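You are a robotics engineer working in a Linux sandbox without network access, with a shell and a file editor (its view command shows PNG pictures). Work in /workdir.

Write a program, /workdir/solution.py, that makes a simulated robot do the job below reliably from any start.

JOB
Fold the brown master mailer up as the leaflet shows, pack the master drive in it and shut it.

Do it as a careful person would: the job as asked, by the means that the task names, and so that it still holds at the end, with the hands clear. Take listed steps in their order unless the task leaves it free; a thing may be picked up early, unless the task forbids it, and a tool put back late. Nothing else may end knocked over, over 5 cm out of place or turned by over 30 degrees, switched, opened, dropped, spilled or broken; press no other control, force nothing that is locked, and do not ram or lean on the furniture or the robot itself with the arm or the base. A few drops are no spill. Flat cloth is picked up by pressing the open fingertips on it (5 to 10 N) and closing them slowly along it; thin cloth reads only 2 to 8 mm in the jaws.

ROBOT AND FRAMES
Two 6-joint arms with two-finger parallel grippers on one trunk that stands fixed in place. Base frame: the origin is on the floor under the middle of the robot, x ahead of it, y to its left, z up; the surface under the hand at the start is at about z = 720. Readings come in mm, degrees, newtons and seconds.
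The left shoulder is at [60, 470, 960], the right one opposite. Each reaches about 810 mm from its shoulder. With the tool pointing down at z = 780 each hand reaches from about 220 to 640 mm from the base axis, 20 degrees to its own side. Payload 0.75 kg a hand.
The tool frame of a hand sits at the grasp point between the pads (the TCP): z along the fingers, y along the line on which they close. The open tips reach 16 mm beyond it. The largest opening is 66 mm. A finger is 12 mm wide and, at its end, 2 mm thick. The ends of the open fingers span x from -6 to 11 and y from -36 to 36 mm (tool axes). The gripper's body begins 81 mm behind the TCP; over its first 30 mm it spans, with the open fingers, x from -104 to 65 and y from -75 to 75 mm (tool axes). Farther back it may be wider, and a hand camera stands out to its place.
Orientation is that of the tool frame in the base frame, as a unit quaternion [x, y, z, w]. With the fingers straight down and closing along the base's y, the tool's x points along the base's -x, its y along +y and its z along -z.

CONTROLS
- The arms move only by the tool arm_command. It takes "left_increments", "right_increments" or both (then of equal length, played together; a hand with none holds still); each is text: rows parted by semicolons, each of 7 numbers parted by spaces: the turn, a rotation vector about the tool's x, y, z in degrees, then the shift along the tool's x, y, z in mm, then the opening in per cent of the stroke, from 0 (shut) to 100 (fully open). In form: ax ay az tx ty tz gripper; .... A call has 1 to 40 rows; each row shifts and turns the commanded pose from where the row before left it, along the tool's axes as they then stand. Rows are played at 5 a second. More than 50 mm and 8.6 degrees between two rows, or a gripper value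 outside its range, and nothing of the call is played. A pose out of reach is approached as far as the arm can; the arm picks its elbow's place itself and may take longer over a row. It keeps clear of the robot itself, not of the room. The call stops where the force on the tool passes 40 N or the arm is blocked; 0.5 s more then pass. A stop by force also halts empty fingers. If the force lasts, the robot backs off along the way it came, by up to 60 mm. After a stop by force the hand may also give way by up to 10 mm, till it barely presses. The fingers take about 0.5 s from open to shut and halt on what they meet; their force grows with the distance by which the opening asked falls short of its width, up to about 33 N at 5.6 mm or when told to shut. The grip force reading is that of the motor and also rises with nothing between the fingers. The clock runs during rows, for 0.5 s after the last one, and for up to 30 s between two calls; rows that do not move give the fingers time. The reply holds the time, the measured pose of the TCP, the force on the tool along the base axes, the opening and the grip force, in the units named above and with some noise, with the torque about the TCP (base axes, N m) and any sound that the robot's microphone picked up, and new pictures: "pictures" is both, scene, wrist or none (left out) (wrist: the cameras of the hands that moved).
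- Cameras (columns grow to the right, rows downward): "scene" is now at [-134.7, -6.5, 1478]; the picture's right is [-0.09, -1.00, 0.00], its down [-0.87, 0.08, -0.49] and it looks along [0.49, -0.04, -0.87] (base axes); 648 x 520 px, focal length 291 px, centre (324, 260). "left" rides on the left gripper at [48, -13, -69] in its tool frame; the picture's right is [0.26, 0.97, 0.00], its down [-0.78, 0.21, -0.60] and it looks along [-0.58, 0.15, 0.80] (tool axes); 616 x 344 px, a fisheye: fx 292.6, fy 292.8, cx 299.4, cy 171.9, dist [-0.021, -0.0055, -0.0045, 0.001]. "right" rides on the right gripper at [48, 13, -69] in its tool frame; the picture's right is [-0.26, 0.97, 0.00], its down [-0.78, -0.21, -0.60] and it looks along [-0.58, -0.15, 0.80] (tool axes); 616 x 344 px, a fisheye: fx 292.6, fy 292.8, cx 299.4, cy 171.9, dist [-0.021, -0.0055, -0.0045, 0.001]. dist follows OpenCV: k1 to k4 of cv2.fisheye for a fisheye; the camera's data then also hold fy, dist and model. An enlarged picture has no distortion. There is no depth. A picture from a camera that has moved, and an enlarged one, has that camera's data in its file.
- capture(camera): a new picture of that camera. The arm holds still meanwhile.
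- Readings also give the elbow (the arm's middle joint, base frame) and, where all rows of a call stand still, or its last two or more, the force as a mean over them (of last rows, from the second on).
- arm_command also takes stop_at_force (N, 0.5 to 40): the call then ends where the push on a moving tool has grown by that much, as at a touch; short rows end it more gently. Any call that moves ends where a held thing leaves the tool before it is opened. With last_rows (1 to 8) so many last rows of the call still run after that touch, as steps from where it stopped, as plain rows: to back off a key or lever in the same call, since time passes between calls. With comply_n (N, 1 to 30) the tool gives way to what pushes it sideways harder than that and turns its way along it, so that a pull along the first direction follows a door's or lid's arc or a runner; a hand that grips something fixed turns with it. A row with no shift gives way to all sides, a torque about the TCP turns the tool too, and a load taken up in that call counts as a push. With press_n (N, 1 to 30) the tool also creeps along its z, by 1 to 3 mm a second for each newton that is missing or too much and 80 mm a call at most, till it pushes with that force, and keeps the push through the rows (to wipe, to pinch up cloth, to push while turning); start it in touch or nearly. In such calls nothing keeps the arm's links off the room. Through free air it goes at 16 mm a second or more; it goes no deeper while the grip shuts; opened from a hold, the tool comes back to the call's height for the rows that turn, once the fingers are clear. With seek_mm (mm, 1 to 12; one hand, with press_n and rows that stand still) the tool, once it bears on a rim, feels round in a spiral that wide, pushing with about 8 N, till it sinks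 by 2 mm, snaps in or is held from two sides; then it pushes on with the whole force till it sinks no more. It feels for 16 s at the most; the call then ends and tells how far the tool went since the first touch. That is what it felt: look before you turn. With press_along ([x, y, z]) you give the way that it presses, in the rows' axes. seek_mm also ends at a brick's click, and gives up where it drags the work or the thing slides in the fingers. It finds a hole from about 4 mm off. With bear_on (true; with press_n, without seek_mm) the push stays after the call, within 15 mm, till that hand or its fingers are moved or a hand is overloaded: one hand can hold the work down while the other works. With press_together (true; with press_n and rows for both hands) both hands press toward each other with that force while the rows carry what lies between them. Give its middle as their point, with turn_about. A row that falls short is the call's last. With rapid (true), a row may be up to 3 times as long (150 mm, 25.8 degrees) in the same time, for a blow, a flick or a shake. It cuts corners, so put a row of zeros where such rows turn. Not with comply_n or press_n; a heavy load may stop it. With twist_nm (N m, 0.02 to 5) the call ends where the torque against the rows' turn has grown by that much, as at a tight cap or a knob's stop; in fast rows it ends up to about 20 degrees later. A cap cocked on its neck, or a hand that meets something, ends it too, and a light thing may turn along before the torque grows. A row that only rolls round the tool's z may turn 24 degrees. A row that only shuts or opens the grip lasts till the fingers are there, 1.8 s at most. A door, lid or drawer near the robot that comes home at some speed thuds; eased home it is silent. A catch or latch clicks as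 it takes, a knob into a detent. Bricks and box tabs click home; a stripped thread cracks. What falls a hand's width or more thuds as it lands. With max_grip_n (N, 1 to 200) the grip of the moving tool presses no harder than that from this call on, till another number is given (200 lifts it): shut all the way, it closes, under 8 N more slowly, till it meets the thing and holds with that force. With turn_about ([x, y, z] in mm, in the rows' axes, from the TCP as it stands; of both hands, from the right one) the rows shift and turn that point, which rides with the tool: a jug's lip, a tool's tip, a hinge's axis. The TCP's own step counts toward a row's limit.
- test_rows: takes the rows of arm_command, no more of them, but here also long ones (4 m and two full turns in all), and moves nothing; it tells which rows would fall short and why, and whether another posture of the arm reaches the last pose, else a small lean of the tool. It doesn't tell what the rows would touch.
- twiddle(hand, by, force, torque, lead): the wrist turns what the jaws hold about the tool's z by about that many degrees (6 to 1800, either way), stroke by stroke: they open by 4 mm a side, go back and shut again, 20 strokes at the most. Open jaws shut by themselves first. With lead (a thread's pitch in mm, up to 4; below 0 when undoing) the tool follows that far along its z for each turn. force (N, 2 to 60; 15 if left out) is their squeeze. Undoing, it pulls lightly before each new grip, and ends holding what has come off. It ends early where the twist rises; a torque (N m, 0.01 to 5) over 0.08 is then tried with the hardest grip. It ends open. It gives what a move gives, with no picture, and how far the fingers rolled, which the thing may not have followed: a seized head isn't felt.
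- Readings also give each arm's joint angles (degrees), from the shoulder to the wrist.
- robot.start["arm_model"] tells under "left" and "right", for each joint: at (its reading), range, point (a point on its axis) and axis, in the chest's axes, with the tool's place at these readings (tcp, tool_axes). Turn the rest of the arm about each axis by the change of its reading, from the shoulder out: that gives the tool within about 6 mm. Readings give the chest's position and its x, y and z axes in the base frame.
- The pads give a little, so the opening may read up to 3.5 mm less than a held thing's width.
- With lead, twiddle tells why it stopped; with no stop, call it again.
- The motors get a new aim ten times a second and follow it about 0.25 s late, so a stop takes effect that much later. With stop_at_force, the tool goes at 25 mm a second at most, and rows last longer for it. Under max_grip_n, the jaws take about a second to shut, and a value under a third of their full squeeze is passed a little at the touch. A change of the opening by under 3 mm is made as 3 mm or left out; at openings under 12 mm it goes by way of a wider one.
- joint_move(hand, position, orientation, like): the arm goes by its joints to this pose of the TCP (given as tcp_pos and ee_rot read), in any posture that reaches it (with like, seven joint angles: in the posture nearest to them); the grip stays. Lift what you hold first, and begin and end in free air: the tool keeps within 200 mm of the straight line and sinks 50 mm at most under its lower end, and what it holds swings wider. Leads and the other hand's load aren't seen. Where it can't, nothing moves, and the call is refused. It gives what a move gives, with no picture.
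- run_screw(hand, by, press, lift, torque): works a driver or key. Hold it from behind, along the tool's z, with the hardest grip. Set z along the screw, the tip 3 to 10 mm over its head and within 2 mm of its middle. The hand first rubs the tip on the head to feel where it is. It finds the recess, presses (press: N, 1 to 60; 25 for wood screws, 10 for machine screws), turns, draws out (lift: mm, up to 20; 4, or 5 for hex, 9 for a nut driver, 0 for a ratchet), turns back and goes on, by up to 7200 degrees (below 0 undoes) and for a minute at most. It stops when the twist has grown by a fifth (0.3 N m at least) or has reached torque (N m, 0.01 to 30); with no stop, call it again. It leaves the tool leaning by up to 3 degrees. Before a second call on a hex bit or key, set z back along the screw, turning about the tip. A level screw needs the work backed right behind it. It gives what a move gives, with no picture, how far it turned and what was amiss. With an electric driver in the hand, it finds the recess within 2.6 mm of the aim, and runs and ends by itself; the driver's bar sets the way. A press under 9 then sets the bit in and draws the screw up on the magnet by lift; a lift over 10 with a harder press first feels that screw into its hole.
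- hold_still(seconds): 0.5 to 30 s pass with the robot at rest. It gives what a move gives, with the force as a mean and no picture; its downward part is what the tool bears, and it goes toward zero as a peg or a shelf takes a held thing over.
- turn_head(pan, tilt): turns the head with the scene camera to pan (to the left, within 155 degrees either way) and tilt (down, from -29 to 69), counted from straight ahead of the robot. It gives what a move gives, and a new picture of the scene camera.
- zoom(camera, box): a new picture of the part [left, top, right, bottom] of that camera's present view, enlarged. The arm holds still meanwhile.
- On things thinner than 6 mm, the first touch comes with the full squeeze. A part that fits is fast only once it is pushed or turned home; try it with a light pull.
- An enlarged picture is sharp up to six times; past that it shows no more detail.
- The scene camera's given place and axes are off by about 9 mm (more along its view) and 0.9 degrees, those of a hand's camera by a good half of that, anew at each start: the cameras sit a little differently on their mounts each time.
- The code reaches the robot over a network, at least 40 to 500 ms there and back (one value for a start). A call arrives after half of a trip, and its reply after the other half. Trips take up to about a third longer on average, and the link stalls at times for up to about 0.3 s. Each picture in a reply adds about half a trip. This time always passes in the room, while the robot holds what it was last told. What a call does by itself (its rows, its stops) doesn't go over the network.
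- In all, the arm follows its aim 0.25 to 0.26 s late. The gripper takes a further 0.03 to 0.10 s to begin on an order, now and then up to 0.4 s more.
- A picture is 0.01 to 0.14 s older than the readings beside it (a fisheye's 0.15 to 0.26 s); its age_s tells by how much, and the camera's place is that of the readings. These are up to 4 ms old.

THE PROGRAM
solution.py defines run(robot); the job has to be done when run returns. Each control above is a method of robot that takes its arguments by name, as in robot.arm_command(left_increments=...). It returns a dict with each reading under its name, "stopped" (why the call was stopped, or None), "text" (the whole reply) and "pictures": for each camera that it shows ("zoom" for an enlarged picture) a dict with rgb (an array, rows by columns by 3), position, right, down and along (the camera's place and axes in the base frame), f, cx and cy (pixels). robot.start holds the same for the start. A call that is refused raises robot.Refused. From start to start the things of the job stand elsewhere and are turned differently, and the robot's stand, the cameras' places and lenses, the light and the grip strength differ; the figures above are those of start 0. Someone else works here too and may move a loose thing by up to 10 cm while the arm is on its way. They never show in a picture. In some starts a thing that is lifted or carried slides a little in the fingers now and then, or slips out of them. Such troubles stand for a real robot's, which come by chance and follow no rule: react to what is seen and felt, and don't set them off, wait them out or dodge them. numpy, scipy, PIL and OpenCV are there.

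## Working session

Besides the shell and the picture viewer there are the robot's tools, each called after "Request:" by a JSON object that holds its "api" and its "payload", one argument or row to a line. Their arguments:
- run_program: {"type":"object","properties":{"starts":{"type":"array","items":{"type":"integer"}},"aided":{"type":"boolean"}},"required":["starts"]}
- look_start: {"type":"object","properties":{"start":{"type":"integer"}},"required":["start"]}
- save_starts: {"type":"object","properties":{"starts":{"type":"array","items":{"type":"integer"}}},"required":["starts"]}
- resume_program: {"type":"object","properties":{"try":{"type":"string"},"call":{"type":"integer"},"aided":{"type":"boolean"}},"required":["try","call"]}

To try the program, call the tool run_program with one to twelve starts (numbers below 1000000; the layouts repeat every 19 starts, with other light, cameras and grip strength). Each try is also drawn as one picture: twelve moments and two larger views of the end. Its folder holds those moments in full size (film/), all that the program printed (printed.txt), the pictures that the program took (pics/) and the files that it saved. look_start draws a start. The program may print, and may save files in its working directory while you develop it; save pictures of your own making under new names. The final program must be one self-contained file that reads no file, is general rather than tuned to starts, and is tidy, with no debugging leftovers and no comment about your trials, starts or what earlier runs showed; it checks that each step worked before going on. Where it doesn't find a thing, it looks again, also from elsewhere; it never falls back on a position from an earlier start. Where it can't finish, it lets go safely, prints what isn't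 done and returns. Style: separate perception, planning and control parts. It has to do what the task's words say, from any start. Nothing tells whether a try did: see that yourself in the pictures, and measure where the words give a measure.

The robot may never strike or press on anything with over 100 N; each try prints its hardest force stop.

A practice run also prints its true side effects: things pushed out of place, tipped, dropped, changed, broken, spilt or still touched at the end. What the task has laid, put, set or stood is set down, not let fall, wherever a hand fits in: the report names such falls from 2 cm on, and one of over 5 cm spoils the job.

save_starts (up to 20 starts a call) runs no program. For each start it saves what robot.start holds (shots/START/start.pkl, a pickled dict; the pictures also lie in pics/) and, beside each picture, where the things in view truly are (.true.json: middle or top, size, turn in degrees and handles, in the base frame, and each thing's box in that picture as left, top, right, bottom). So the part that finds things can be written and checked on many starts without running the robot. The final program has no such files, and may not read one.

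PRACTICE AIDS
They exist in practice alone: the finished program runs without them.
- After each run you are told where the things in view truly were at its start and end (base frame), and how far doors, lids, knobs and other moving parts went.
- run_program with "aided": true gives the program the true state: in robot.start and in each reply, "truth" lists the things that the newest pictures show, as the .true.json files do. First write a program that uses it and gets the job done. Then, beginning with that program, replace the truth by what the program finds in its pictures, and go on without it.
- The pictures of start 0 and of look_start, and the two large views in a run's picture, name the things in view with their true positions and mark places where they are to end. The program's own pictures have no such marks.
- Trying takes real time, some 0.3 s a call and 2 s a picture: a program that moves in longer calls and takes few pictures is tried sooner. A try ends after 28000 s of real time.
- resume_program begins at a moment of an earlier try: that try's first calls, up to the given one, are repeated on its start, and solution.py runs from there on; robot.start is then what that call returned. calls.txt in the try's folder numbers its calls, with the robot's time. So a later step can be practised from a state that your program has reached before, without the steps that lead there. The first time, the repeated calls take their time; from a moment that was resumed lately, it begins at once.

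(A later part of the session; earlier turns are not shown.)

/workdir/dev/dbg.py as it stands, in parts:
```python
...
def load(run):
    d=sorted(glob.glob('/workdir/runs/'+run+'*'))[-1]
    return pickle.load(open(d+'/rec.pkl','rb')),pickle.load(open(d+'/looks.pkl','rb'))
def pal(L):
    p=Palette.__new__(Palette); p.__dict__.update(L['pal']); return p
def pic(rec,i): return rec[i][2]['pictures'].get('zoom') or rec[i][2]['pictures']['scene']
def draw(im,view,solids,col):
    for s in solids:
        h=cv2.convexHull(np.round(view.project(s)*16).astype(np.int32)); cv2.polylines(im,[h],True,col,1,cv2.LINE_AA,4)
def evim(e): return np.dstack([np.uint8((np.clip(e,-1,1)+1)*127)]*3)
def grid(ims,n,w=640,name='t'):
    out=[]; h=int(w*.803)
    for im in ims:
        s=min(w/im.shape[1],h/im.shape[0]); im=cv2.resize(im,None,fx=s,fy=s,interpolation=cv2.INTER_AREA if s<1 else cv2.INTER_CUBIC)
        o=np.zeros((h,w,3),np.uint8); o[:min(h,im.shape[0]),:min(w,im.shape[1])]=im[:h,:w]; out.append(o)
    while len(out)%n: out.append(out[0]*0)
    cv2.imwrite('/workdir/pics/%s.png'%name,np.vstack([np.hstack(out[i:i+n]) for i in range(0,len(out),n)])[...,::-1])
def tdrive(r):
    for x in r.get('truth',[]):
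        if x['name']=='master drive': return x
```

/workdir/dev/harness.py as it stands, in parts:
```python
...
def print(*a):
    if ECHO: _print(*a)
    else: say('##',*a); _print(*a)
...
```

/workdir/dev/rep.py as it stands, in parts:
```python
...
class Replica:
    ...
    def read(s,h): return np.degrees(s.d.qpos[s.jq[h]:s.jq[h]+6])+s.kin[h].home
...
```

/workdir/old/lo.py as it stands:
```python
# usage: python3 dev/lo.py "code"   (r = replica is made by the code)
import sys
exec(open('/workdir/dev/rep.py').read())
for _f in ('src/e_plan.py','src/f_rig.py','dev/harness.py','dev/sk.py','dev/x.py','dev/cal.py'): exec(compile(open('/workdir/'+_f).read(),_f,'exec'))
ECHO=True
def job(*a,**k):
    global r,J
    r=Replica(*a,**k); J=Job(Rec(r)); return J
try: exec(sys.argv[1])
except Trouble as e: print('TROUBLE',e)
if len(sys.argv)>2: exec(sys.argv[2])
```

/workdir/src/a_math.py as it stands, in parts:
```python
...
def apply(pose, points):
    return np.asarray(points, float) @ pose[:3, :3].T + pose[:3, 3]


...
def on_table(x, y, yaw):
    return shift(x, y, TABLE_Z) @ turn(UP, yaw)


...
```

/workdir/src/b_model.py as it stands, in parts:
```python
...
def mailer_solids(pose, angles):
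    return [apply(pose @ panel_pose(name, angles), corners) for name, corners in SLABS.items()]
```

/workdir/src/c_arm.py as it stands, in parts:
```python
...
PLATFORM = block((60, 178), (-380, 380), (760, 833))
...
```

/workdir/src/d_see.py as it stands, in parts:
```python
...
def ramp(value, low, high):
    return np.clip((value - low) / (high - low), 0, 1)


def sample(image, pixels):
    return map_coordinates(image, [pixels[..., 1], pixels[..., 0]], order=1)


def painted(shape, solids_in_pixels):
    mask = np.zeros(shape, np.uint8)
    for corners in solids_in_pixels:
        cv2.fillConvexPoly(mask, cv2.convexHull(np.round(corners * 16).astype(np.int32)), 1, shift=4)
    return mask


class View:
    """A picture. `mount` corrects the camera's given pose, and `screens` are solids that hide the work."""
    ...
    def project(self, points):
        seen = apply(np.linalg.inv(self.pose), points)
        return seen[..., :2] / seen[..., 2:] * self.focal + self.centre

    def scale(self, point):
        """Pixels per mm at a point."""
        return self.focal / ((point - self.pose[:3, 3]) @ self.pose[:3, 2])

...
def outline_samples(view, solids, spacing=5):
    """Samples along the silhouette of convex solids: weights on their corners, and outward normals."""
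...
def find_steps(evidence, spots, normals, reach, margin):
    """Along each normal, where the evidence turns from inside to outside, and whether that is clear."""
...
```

View /workdir/pics/t.png

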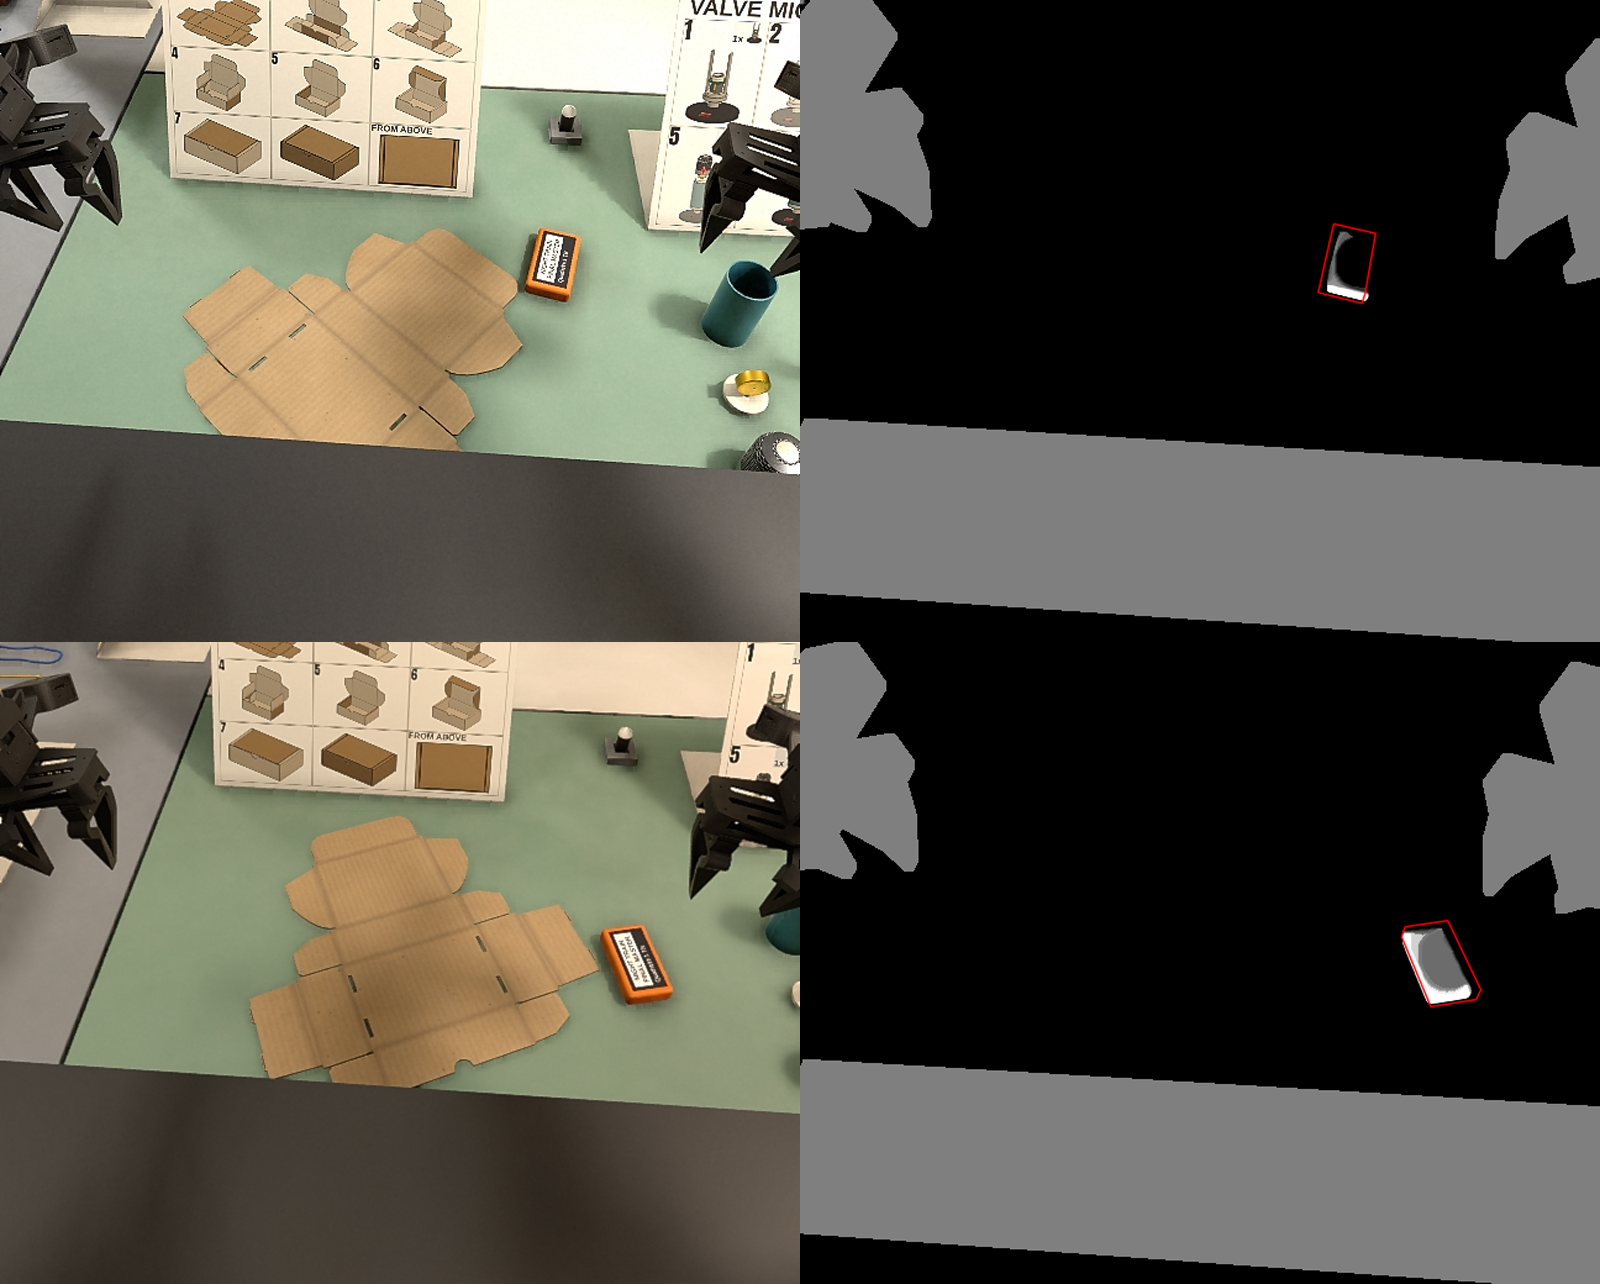

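```bash
cd /workdir; cat > /tmp/d3.py <<'EOF'
exec(open('/workdir/dev/dbg.py').read())
ims=[]
for run,i in (('039_start28',26),('039_start24',26),('039_start34',26),('039_start19',26),('039_start20',26),('039_start36',26)):
    rec,looks=load(run); L=looks[1]; p=pic(rec,i); v=View(p,L['mount'],[PLATFORM,*L['screens']]); P=pal(L)
    d=tdrive(rec[i][2]); T=on_table(*d['centre'][:2],d['yaw']); c=v.project(T[:3,3]).astype(int)
    sl=np.s_[c[1]-45:c[1]+35,c[0]-50:c[0]+50]
    W=v.warmth-P.warmth; R=v.redness-P.redness
    card=painted(W.shape,map(v.project,mailer_solids(L['out'][0],{})))*v.open>0
    print(run,'card W',np.percentile(W[card],[50,95,99.5]).round(2).tolist(),'R',np.percentile(R[card],[50,95,99.5]).round(2).tolist())
    ims+=[p['rgb'][sl],evim(W[sl]-1),evim(2*(R[sl]-.5)), evim(ramp(W,0.95,1.15)[sl]*ramp(R,.4,.5)[sl]*2-1)]
grid(ims,8,230)
EOF
python3 /tmp/d3.py
cat >> dev/dbg.py <<'EOF'
def showlook(rec,L,ev=None):
    p=pic(rec,L['i']); v=View(p,L['mount'],[PLATFORM,*L['screens']]); P=pal(L); e=P.card(v) if ev is None else ev(P,v)
    pose,A,share=L['out']; S=mailer_solids(pose,A); ee=evim(e); draw(ee,v,S,(0,120,255))
    w,n=outline_samples(v,S); sp=w@v.project(np.vstack(S)); sc=v.scale(S[0][0]); off,cl=find_steps(e,sp,n,3*sc,5*sc); vis=sample(v.open,sp)>0
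    for s,o,c,vv in zip(sp,off,cl,vis):
        if vv: cv2.circle(ee,tuple(s.round().astype(int).tolist()),2,(0,255,0) if c and abs(o)<2.5*sc else (255,0,0),-1)
    im=p['rgb'].copy(); cv2.putText(im,'%d %.2f'%(L['i'],share),(5,20),0,.6,(255,255,0),2)
    return [im,ee]
EOF
cat > /tmp/d4.py <<'EOF'
exec(open('/workdir/dev/dbg.py').read())
ims=[]
for run,i in (('039_start36',140),('039_start36',149),('039_start36',191),('039_start36',208)):
    rec,looks=load(run); ims+=showlook(rec,[L for L in looks if L['i']==i][0])
grid(ims,4,490,'u')
EOF
python3 /tmp/d4.py
```

```text
039_start28 card W [0.47, 0.52, 0.56] R [0.32, 0.34, 0.35]
039_start24 card W [0.5, 0.56, 0.6] R [0.33, 0.35, 0.36]
039_start34 card W [0.49, 0.53, 0.56] R [0.34, 0.35, 0.36]
039_start19 card W [0.52, 0.6, 0.63] R [0.34, 0.36, 0.37]
039_start20 card W [0.5, 0.64, 0.72] R [0.34, 0.38, 0.4]
039_start36 card W [0.49, 0.55, 0.61] R [0.33, 0.35, 0.37]
```

View /workdir/pics/t.png

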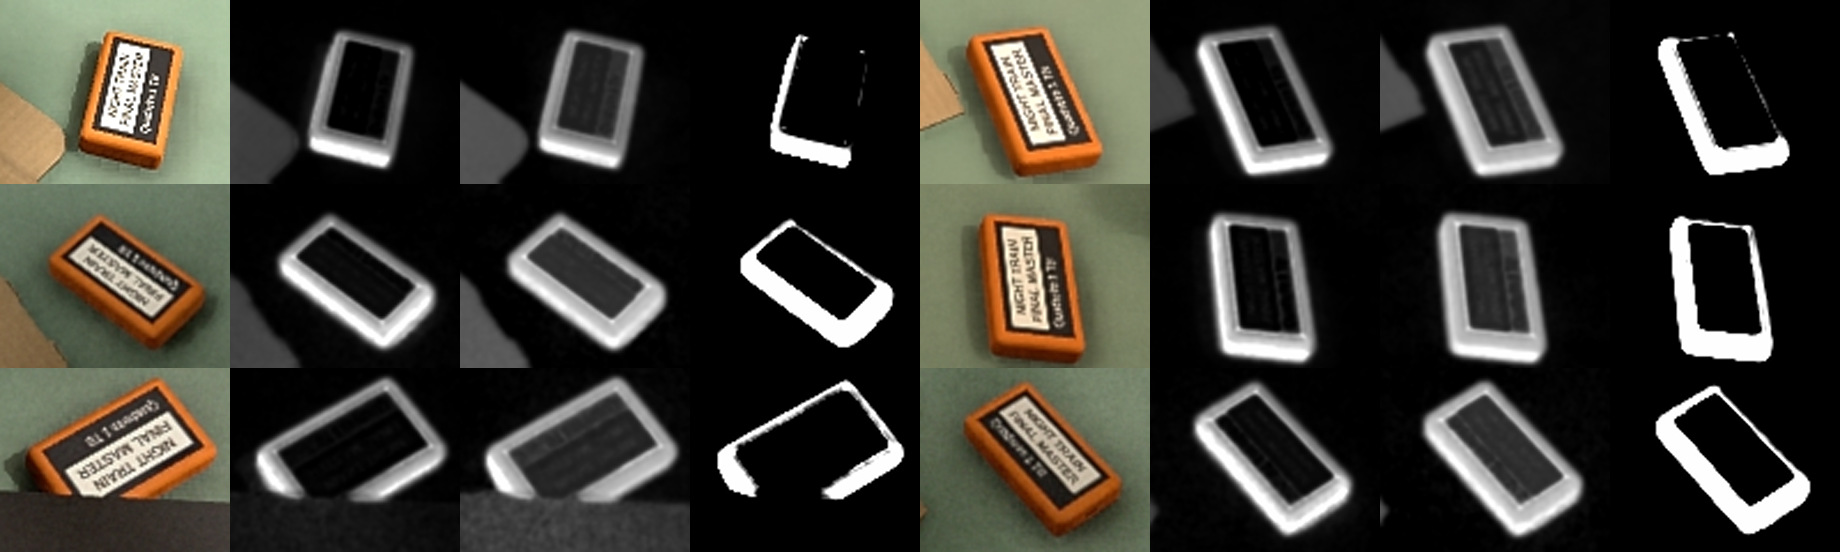

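View /workdir/pics/u.png

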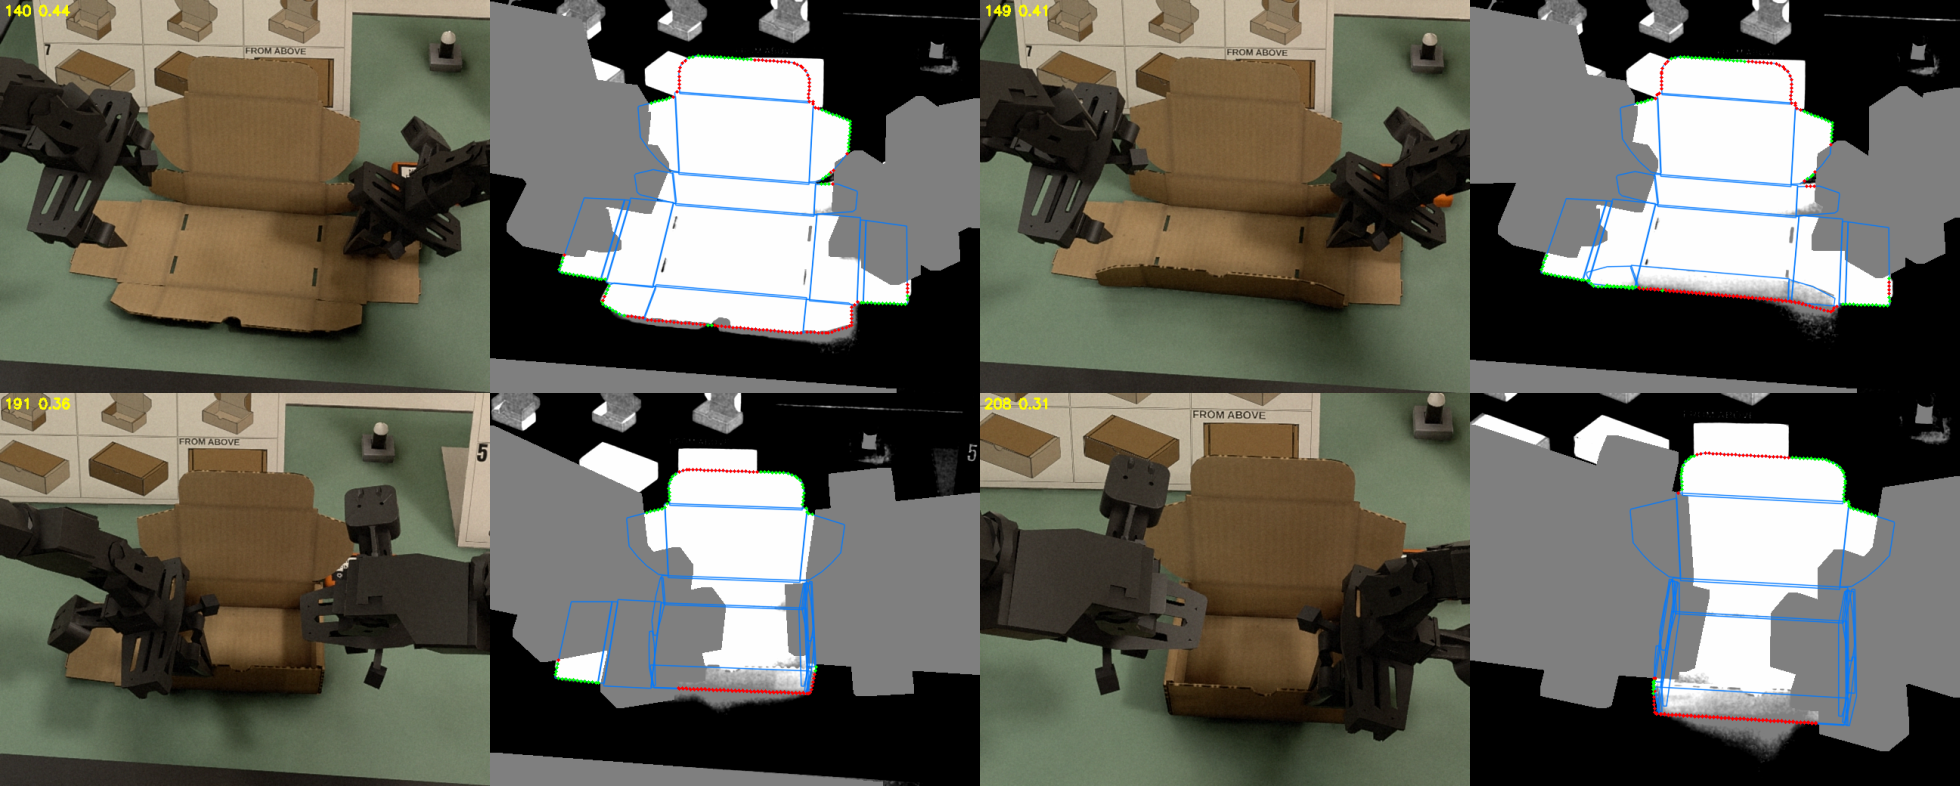

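```bash
cd /workdir; cat > /tmp/d5.py <<'EOF'
exec(open('/workdir/dev/dbg.py').read())
ims=[]
cm=lambda x: cv2.applyColorMap(np.uint8(np.clip(x,0,1)*255),cv2.COLORMAP_TURBO)[...,::-1]
for run,i in (('039_start36',149),('039_start36',217),('039_start20',215),('039_start19',176)):
    rec,looks=load(run); L=[L for L in looks if L['i']==i][0]
    p=pic(rec,i); v=View(p,L['mount']); P=pal(L); c=v.project(apply(L['out'][0],(0,-40,10))).astype(int)
    c=np.clip(c,(200,120),(448,400)); sl=np.s_[c[1]-120:c[1]+120,c[0]-200:c[0]+200]
    ims+=[np.uint8(255*(p['rgb'][sl]/255.)**.6),cm((v.warmth-P.warmth)[sl]/1.0),cm((v.redness-P.redness)[sl]/.6),cm((np.log(v.light/P.light)[sl]+2.5)/3)]
h=290
cv2.imwrite('pics/t.png',np.vstack([np.hstack([cv2.resize(x,(480,288)) for x in ims[i:i+4]]) for i in range(0,16,4)])[...,::-1])
EOF
python3 /tmp/d5.py
```

```text
(no output)
```

View /workdir/pics/t.png

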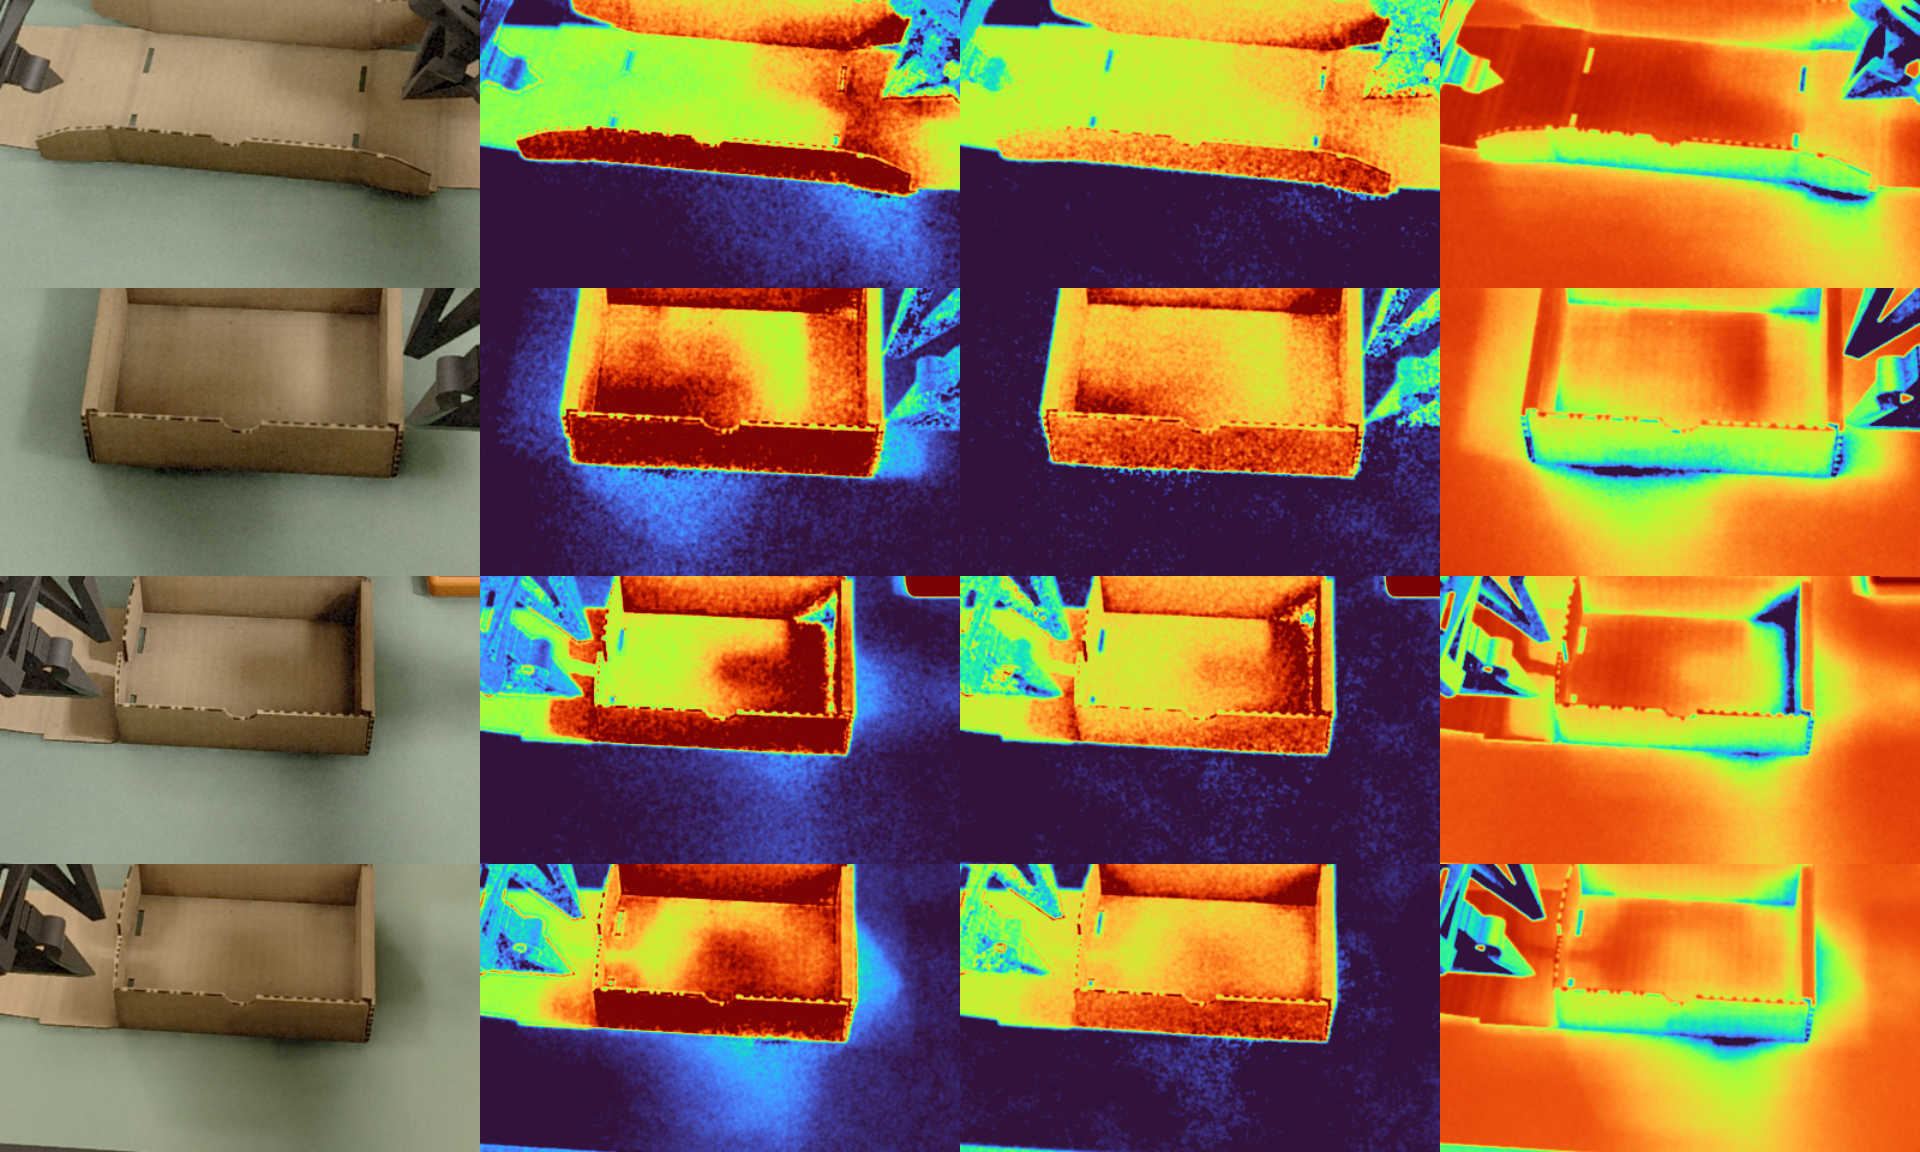

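```bash
cd /workdir; grep -E "^(14[5-9]|15[0-7]) " runs/039_start19/out.txt | cut -c1-250; grep -E "^(7[4-9]|9[2-4]|11[0-2]) " runs/039_start36/out.txt | cut -c1-200; cat > /tmp/d6.py <<'EOF'
exec(open('/workdir/dev/dbg.py').read())
rec,looks=load('039_start19')
for i in (153,154,155,156):
    n,kw,r=rec[i]; print(i,n,{k:(v[:330] if isinstance(v,str) else v) for k,v in kw.items()}, r['right_joint angles'], r['time'], r['stopped'])
print(rec[155][2]['text'])
print(rec[0][2]['arm_model']['right']['range'])
rec,looks=load('039_start36')
for i in (76,77,94,111): 
    r=rec[i][2]; print(r['right_tcp_pos'],r['right_joint angles'],r['right_elbow'])
EOF
python3 /tmp/d6.py; cat dev/lo.py; sed -n 1,155p dev/rep.py | cut -c1-200 | head -60
```

```text
145 343 side_wall |r 206 -12 10 e 1 0 1 F -1 2 -2 o0 
146 344 side_wall (381 19 -92 t10) F=89 lo=6 lt=2 li=2 |l -50 -57 44 e 1 -1 -1 F -3 -2 2 o2 
147 346 side_wall (383 22 -91 t9) |r 187 -11 8 e 6 4 -1 F -4 2 -1 o0 
148 348 side_wall (381 18 -91) B=86 lo=1 ro=19 ri=9 rt=10 |l -46 -56 33 e -2 0 -1 F 4 3 -7 o2 |r 177 -12 15 e 2 1 -1 F -1 -1 3 o0 
149 356 side_wall (381 17 -91) rbe=90 ro=88 ri=55 rfe=89 rt=94 |r 61 -14 31 e 7 -3 -9 F 2 1 -4 o46 
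150 357 slide (377 35 -89) lid=-7 ro=86 ri=40 rt=84 |l -46 -57 33 e 1 -2 -1 F -3 -3 4 o2 |r 49 -10 41 e -2 -1 2 F -3 2 -3 o46 
151 358 side_wall |l -46 -57 33 e 0 -2 -1 F -4 -3 -2 o2 
152 362 side_wall (373 34 -90) ro=89 ri=69 rt=93 |r 80 -8 33 e -5 -3 1 F 8 -2 4 o15 
153 364 side_wall (376 37 -89) ro=90 ri=111 rt=69 |r 83 -8 36 e -4 1 6 F -4 2 -7 o11 
154 367 side_wall (377 38 -89 t1) ri=100 rt=80 |r 84 -8 35 e -4 2 5 F -5 2 -4 o12 heard: click, click
155 370 side_wall B=88 |r 84 -9 35 e -67 27 -67 F -2 2 -1 o15 right hand out of reach, approached as far as the arm can: row 1 (row 1: the arm can't take that pose from this posture; short by 0.0 mm and 3.0 degrees)
156 370 join (376 37 -90) 
157 374 free_hands |l -66 -56 79 e 0 -1 -1 F -2 -3 3 o26 
74 142 back_wall |l -129 144 10 e 0 0 -2 F 0 0 -2 o66 
75 144 unhold (307 126 -93) |r 63 170 24 e 0 -2 0 F 4 -5 3 o0 
76 146 hold |r 67 -25 17 e 0 0 -4 F 3 -1 3 o0 
77 149 hold (308 128 -93) |r 66 -24 6 e -3 1 3 F -5 1 -17 o0 right hand out of reach, approached as far as the arm can: row 8 (row 8: the arm would meet the robot's body; short by 6.0 mm and 1.0 degre
78 150 join 
79 152 free_hands |l -165 147 38 e 1 -1 -3 F 0 -3 4 o66 
92 189 unhold (308 129 -93) |r 62 174 23 e 1 -1 -1 F 4 -3 4 o0 
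93 191 hold |r 65 -26 21 e -1 -1 -1 F 3 -2 3 o0 
94 194 hold (309 132 -93) |r 66 -26 6 e -3 -1 3 F -6 2 -21 o0 right hand out of reach, approached as far as the arm can: row 9 (row 9: the arm would meet the robot's body; short by 5.0 mm and 1.0 degr
110 236 hold |r 65 -23 21 e 0 1 -1 F 3 -1 3 o0 
111 239 hold (310 134 -94) |r 66 -24 6 e -2 1 3 F -2 0 -23 o0 
153 arm_command {'pictures': 'none', 'right_increments': '-5.3482 0.7370 2.5650 1.2735 -2.0024 1.1288 0.0000; -0.0000 -0.0000 0.0000 0.0000 -0.0000 0.0000 0.0000; 5.6582 0.4090 -2.5562 6.5728 -0.8174 8.6508 0.0000; 4.6826 -0.2117 -2.2194 -0.1666 1.4433 0.2073 0.0000; 4.6890 -0.2121 -2.2124 -0.1329 1.4061 0.2085 0.0000; 4.6927 -0.2105 -2.2054 -0.0885 1.3797 0.2028 0.0000; 4.6967 -0.2074'} [64.9, 49.4, 0.0, 73.9, -34.1, 61.7, 83.2] 364.3 None
154 arm_command {'pictures': 'none', 'right_increments': '-6.3315 -0.6499 3.2539 -8.6089 -4.1715 -9.1214 0.0000; -5.3919 0.2698 2.5180 0.7345 -1.7612 0.1187 0.0000; -5.3875 0.2783 2.5288 0.8013 -1.7875 0.0642 0.0000; -5.3846 0.2880 2.5395 0.8569 -1.8053 0.0087 0.0000; -0.0000 -0.0000 0.0000 -0.0000 0.0000 0.0000 0.0000; 6.0278 0.5355 -2.7471 6.7872 -0.4090 8.7430 0.0000; 5.0569 -0.1155'} [65.3, 52.0, 0.0, 69.2, -34.0, 67.0, 81.5] 367.2 None
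155 arm_command {'pictures': 'none', 'right_increments': '-0.0000 0.0000 -0.0000 0.0000 0.0000 0.0000 22.7273; -0.0000 0.0000 0.0000 0.0000 0.0000 0.0000 45.4545; -0.0000 0.0000 0.0000 0.0000 0.0000 0.0000 45.4545; -1.4850 -0.3630 1.1016 -9.0936 0.0133 -34.5521 45.4545; -0.0301 0.0219 0.0517 -0.3983 0.0251 -20.1696 45.4545; -0.0293 0.0242 0.0550 -0.4021 -0.0001 -20.1665 45.4545; 0.6268'} [65.3, 52.1, 0.0, 69.1, -33.9, 67.3, 81.3] 369.5 None
156 joint_move {'hand': 'right', 'position': [369.29988327711396, -43.500055262099835, 771.3000182045217], 'like': [65.3, 52.1, 0.0, 69.1, -33.9, 67.3, 81.3], 'orientation': [0.002000162662826287, 0.9630105940269906, -0.14200175822276148, 0.22900239256992355]} [65.4, 52.3, 0.0, 69.3, -33.9, 67.1, 81.4] 370.4 None
time: 369.5
left_tcp_pos: [321.7, 90.8, 768.5]
left_ee_rot: [-0.689, 0.69, -0.166, -0.148]
left_wrist_force: [0.4, 0.0, -1.0]
left_wrist_torque: [0.01, -0.08, 0.03]
left_opening: 2.3
left_grasp_force: 33.3
left_joint angles: [48.7, 31.1, 0.0, 111.2, 43.5, 22.9, 100.2]
left_elbow: [195.9, 315.1, 1185.9]
right_tcp_pos: [369.3, -43.5, 771.3]
right_ee_rot: [0.002, 0.963, -0.142, 0.229]
right_wrist_force: [-1.8, -2.5, 0.7]
right_wrist_torque: [0.13, -0.06, 0.1]
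right_opening: 15.3
right_grasp_force: 0.0
right_joint angles: [65.3, 52.1, 0.0, 69.1, -33.9, 67.3, 81.3]
right_elbow: [173.9, -221.8, 1097.0]
right hand out of reach, approached as far as the arm can: row 1 (row 1: the arm can't take that pose from this posture; short by 0.0 mm and 3.0 degrees)
right joints allow a turn about the tool's z of: [90.0, -250.0]
chest position: [-0.1, -0.1, 960.0]
chest axes: [[1.0, 0.0, 0.0], [0.0, 1.0, 0.0], [0.0, 0.0, 1.0]]
head pan, tilt: [3.9, 47.0]
[[-175.0, 175.0], [-104.0, 70.0], [0.0, 0.0], [2.0, 178.0], [-175.0, 175.0], [-105.0, 126.0], [-175.0, 175.0]]
[268.7, 56.4, 753.6] [65.0, 43.4, 0.0, 98.9, 114.6, 10.7, -139.8] [166.0, -244.1, 1136.9]
[270.8, 60.1, 743.0] [65.0, 45.6, 0.0, 98.0, 126.2, 11.9, -150.9] [168.0, -237.8, 1127.1]
[269.5, 64.2, 742.9] [65.2, 46.0, 0.0, 97.1, 124.0, 11.7, -148.6] [168.0, -237.1, 1126.0]
[271.6, 66.4, 742.7] [65.2, 46.3, 0.0, 96.1, 119.9, 10.8, -144.2] [167.9, -235.8, 1123.9]
# usage: python3 dev/lo.py "code"
import sys,glob
exec(open('/workdir/dev/rep.py').read())
for _f in sorted(glob.glob('/workdir/src/[d-g]_*.py'))+['/workdir/dev/harness.py']: exec(compile(open(_f).read(),_f,'exec'))
ECHO=True; Eyes=TruthEyes
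class _C: touches=[]
def _gb(s):
    for side in HAND: s.rig.anchor(side)
    s.withdraw(); s.calibration=_C(); s.look()
Job.get_bearings=_gb; Job.calibrate=lambda s:s.look()
def job(*a,**k):
    global r
    r=Replica(*a,**k); J=Job(Rec(r)); J.get_bearings(); return J
def go(first,last,*a,**k):
    J=job(*a,**k); J.flat_place=flat_place(J.eyes.pose)
    for name,step in J.steps()[first:last]:
        print('==',name)
        if not attempt(J,name,step,Refused): break
TRAY={"front":90,"back":88,"lid":-6,**{(k,s):90 for k in ("front ear","back ear","outer","top","inner") for s in (-1,1)}}
try: exec(sys.argv[1])
except Trouble as e: print('TROUBLE',e)
if len(sys.argv)>2: exec(sys.argv[2])
# local replica of robot + blank (design aid)
import mujoco, pickle, json, sys, os
for _f in ('a_math','b_model','c_arm'): exec(open('/workdir/src/%s.py'%_f).read())
from scipy.spatial import ConvexHull
def pname(n): return n if isinstance(n,str) else ('l ' if n[1]<0 else 'r ')+n[0]
TN={'front':'front wall','back':'back wall','lid':'lid','tuck':'tuck flap','front ear':'front ear','back ear':'back ear','outer':'outer wall','top':'wall top','inner':'inner wall','wing':'lid wing'}
def tname(n): return 'brown master mailer '+(TN[n] if isinstance(n,str) else HAND[n[1]]+' '+TN[n[0]])
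def S(v): return ' '.join('%.6f'%x for x in np.ravel(v))
def quat(R): q=Rotation.from_matrix(R).as_quat(); return S([q[3],*q[:3]])
LEN={'front':170,'back':170,'lid':154,'tuck':143,'front ear':48,'back ear':48,'outer':116,'top':109,'inner':109,'wing':100}
class Refused(Exception): pass
class Replica:
    Refused=Refused
    def __init__(s,start=12,pose=None,drive=None,ang={},seed=0,err=0.,kcrease=2.8e-5,mucard=.5):
        st=pickle.load(open('/workdir/shots/%d/start.pkl'%start,'rb')); tr={x['name']:x for x in json.load(open('/workdir/shots/%d/pics/000_scene.true.json'%start))['things']}
        s.rng=np.random.default_rng(seed); b=tr['brown master mailer']; d=tr['master drive']
        pose=pose or (*b['centre'][:2],b['yaw']); drive=drive or (*d['centre'][:2],d['yaw'])
        s.kin={h:Kinematics(st['arm_model'][h],np.array([0,0,960.])) for h in ('left','right')}
        meshes=[]; 
        def mesh(V): meshes.append('<mesh name="m%d" vertex="%s"/>'%(len(meshes),S(np.array(V)/1000))); return 'm%d'%(len(meshes)-1)
        def body(n):
            par,p,o,out=PANELS[n]; out=np.array(out,float); k=n if isinstance(n,str) else n[0]
            parts=[out]
            if k=='inner': parts=[out[np.abs(out[:,0])<199]]
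            if 'ear' in k: out[:,1]=np.sign(out[:,1])*np.maximum(np.abs(out[:,1]),62.5)
            if k=='front': parts=[out[(out[:,0]>9)],out[out[:,0]<-9],np.array([(-10,-56.5),(10,-56.5),(10,-100),(-10,-100)])]; parts[0]=np.r_[parts[0],[[10,-56.5]]]; parts[1]=np.r_[parts[1],[[-10,-56.
            x='<body name="%s"'%pname(n)+(' pos="%s" quat="%s"><freejoint name="box"/>'%(S([pose[0]/1e3,pose[1]/1e3,.72]),quat(turn((0,0,1),pose[2])[:3,:3])) if par is None else
               '><joint name="%s" pos="%s" axis="%s" armature="4e-5" damping=".004" stiffness="%f" frictionloss="%f" solreffriction=".004 1" solimpfriction=".999 .9999 .001"/>'%(pname(n),S([p[0]/1e3,p
            for i,P in enumerate(parts): x+='<geom name="%s#%d" type="mesh" mesh="%s" density="170" friction="%f .002 .0001" rgba=".75 .55 .33 1"/>'%(pname(n),i,mesh([(*q,z) for q in P for z in (0,3)]
            return x+''.join(body(c) for c in PANELS if PANELS[c][0]==n)+'</body>'
        def box(nm,x,y,z,c='.25 .25 .28'): return '<geom name="%s" type="box" pos="%s" size="%s" rgba="%s 1" mass=".05" friction=".6 .002 .0001"/>'%(nm,S([np.mean(a)/1e3 for a in (x,y,z)]),S([abs(a[1]
        arms='';act=''; s.mount={}
        for h,K in s.kin.items():
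            x=''
            for j in range(6):
                x+='<body name="%s%d" gravcomp="1"><joint name="%s%d" pos="%s" axis="%s" armature="%f" damping="%f" solreffriction=".004 1" solimpfriction=".98 .99 .001" frictionloss=".1"/><inertial p
                if j in(1,2,4): x+='<geom name="%s link%d" type="capsule" fromto="%s" size="%f" rgba=".3 .3 .35 1"/>'%(h,j,S([K.points[j]/1e3,(K.points[{1:2,2:4}[j]] if j<4 else (K.points[4]+K.points[
                act+='<position name="%s%d" joint="%s%d" kp="%f"/>'%(h,j,h,j,STIFFNESS[j]*57.3e-3)
            E=frame(spin(err*s.rng.normal(0,1,3)*[.6,.6,3]),err*s.rng.normal(0,1,3)*[1.2,1.2,.8]); s.mount[h]=E; T=K.tool@E
            x+='<body name="%s tool" gravcomp="1" pos="%s" quat="%s">'%(h,S(T[:3,3]/1e3),quat(T[:3,:3]))
            x+=box(h+' rail',(-25,25),(-75,75),(-100,-75))+box(h+' motor',(-25,25),(-28,28),(-140,-100))+box(h+' d405',(-113,-60),(-22,22),(-142,-98),'.6 .6 .65')+box(h+' mount',(-60,-25),(-18,18),(-1
            for g in (1,-1):
                x+='<body name="%s f%d" gravcomp="1"><joint name="%s f%d" type="slide" axis="0 %d 0" range="0 .033" armature=".5" damping="60"/>'%(h,g,h,g,g)
                sec=[(16,-2,10,0,2),(0,-6,13,0,9),(-50,-24,33,5.5,29),(-75,-24,33,8,30)]
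                for i in range(3): x+='<geom name="%s finger%d_%d" type="mesh" mesh="%s" mass=".02" friction="1 .005 .0001" condim="4" rgba=".15 .15 .15 1"/>'%(h,g,i,mesh([(a,g*b,z) for z,x0,x1,y0,y1 
                x+='</body>'
            act+='<position name="%s g" joint="%s f1" kp="24000" forcerange="-66 66"/>'%(h,h)
            arms+=x+'</body>'*7
        xml='''<mujoco><compiler angle="radian"/><option timestep=".001" integrator="implicitfast" cone="elliptic" impratio="100"/>
<default><geom solref=".004 1" solimp=".98 .999 .0005"/></default><asset>%s</asset><worldbody>
<geom name="table" type="plane" pos="0 0 .72" size="1 1 .1" friction=".5 .002 .0001" rgba=".45 .6 .45 1"/>%s%s%s%s
<body name="drive" pos="%s" quat="%s"><freejoint name="drive"/><geom name="drive" type="box" size=".048 .027 .0105" mass=".12" friction=".5 .002 .0001" rgba="1 .45 .1 1"/></body></worldbody>
<contact>%s</contact><equality>%s</equality><actuator>%s</actuator></mujoco>'''
        card=body('base')
        xml=xml%(''.join(meshes),box('platform',(-100,178),(-380,380),(760,833),'.5 .5 .5'),box('leaflet',(625,630),(-500,500),(720,960),'.9 .9 .85'),card,arms,S([drive[0]/1e3,drive[1]/1e3,.7306]),qua
            ''.join('<exclude body1="%s f1" body2="%s f-1"/><exclude body1="%s4" body2="%s tool"/><exclude body1="%s2" body2="%s4"/>'%((h,)*6) for h in s.kin),''.join('<joint joint1="%s f1" joint2="%s
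        m=s.m=mujoco.MjModel.from_xml_string(xml); d=s.d=mujoco.MjData(m)
        s.cr=[n for n in PANELS if n!='base']; s.cq=np.array([m.joint(pname(n)).qposadr[0] for n in s.cr]); s.cj=np.array([m.joint(pname(n)).id for n in s.cr]); s.a0=np.array([ang.get(n,0.) for n in s
        s.jq={h:m.joint(h+'0').qposadr[0] for h in s.kin}; s.jd={h:m.joint(h+'0').dofadr[0] for h in s.kin}; s.ja={h:m.actuator(h+'0').id for h in s.kin}
        s.cmd={h:K.tool.copy() for h,K in s.kin.items()}; s.q={h:K.home.copy() for h,K in s.kin.items()}; s.g={h:66. for h in s.kin}; s.gs=dict(s.g); s.latched=set(); s.events=[]; s.touch={}; s.old={}
```

```bash
cd /workdir; grep -h -o -E "(left|right) hand out of reach.*" runs/*/out.txt runs/*/printed.txt 2>/dev/null | cut -c1-260 | sort | uniq -c | sort -rn | head -30; cat > /tmp/d7.py <<'EOF'
import glob,pickle,numpy as np
for f in sorted(glob.glob('/workdir/runs/03[5-9]*/rec.pkl')):
    try: rec=pickle.load(open(f,'rb'))
    except Exception as e: print(f,e); continue
    J=np.array([r[2]['right_joint angles'] for r in rec if 'right_joint angles' in r[2]]); print(f[14:26],J.max(0),J.min(0))
    for i,r in enumerate(rec):
        if 'out of reach' in r[2].get('text',''):
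            k=[k for k in r[1] if k.endswith('increments')]
            print('   ',i,[len(r[1][x].split(';')) for x in k],round(r[2]['time']-rec[i-1][2].get('time',0),1),[l for l in r[2]['text'].split('\n') if 'out of reach' in l][0][50:200])
EOF
python3 /tmp/d7.py; sed -n 150,160p runs/039_start19/calls.txt | cut -c1-300
```

```text
      3 right hand out of reach, approached as far as the arm can: row 1 (row 1: the arm would meet the robot's body; short by 4.0 mm and 1.0 degrees)
      1 right hand out of reach, approached as far as the arm can: row 9 (row 9: the arm would meet the robot's body; short by 5.0 mm and 1.0 degrees)
      1 right hand out of reach, approached as far as the arm can: row 8 (row 8: the arm would meet the robot's body; short by 6.0 mm and 1.0 degrees)
      1 right hand out of reach, approached as far as the arm can: row 2 (row 2: the arm would meet the robot's body; short by 17.0 mm and 0.0 degrees)
      1 right hand out of reach, approached as far as the arm can: row 12 (row 12: the arm would meet the robot's body; short by 4.0 mm and 3.0 degrees)
      1 right hand out of reach, approached as far as the arm can: row 1 (row 1: the arm would meet the robot's body; short by 5.0 mm and 0.0 degrees)
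      1 right hand out of reach, approached as far as the arm can: row 1 (row 1: the arm can't take that pose from this posture; short by 0.0 mm and 3.0 degrees)
035_start12/ [ 68.   62.9   0.  118.8 152.2  84.6 142.9] [  28.4    8.1    0.    29.   -36.8    6.3 -145.8]
036_start12/ [ 68.   62.9   0.  118.8 152.2  84.6 142.9] [  28.7   13.2    0.    45.1  -36.8    6.3 -145.8]
037_start12/ [ 68.   62.9   0.  118.8 152.2  84.6 142.9] [  28.1   13.2    0.    44.1  -36.8    6.3 -145.8]
038_start12/ [ 63.9  61.2   0.  120.9 101.1  84.6 133.4] [  25.5   -1.4    0.    38.   -49.8   12.5 -147.2]
038_start14/ [ 63.9  61.    0.  120.9 100.8  83.8 133.6] [  25.7   -1.3    0.    38.4  -49.6   12.8 -147. ]
038_start8/r [ 63.9  61.    0.  121.  101.1  83.9 133.4] [  25.5   -1.5    0.    36.9  -50.    13.3 -147.3]
038_start9/r [ 64.   61.1   0.  120.9 100.   81.5 133.5] [  25.8   -1.3    0.    36.8  -49.6   12.7 -146.3]
039_start19/ [ 68.   58.3   0.  128.1 151.7  80.2 125.2] [  18.7   -9.5    0.    62.8  -40.    18.  -164.6]
    155 [10] 2.3 arm can: row 1 (row 1: the arm can't take that pose from this posture; short by 0.0 mm and 3.0 degrees)
039_start20/ [ 68.7  67.5   0.  125.5 148.4  92.  136. ] [  22.5  -22.8    0.    44.1  -38.1    8.1 -151.2]
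039_start24/ [ 56.4  50.5   0.  125.1  88.2  88.1 124.9] [  29.2   -9.     0.    63.3  -21.    20.8 -130.3]
039_start28/ [ 56.6  51.    0.  124.7  87.7  87.5 125. ] [ -34.8  -23.7    0.    62.7  -21.4   21.3 -130.5]
039_start34/ [ 66.5  58.6   0.  125.1  88.3  98.9 125.1] [  29.5   -9.5    0.    31.9  -20.9   20.9 -130.1]
039_start36/ [ 66.8  66.9   0.  125.  151.4  99.6 136.2] [  29.6   -9.4    0.    34.2  -36.8    8.4 -152.9]
    77 [9] 2.5 arm can: row 8 (row 8: the arm would meet the robot's body; short by 6.0 mm and 1.0 degrees)
    94 [9] 2.4 arm can: row 9 (row 9: the arm would meet the robot's body; short by 5.0 mm and 1.0 degrees)
150 356.9 s arm_command
151 357.9 s arm_command
152 361.5 s arm_command
153 364.3 s arm_command
154 367.2 s arm_command
155 369.5 s arm_command
156 370.4 s joint_move
157 373.5 s arm_command
158 375.9 s arm_command
159 378.6 s arm_command
160 380.9 s arm_command
```

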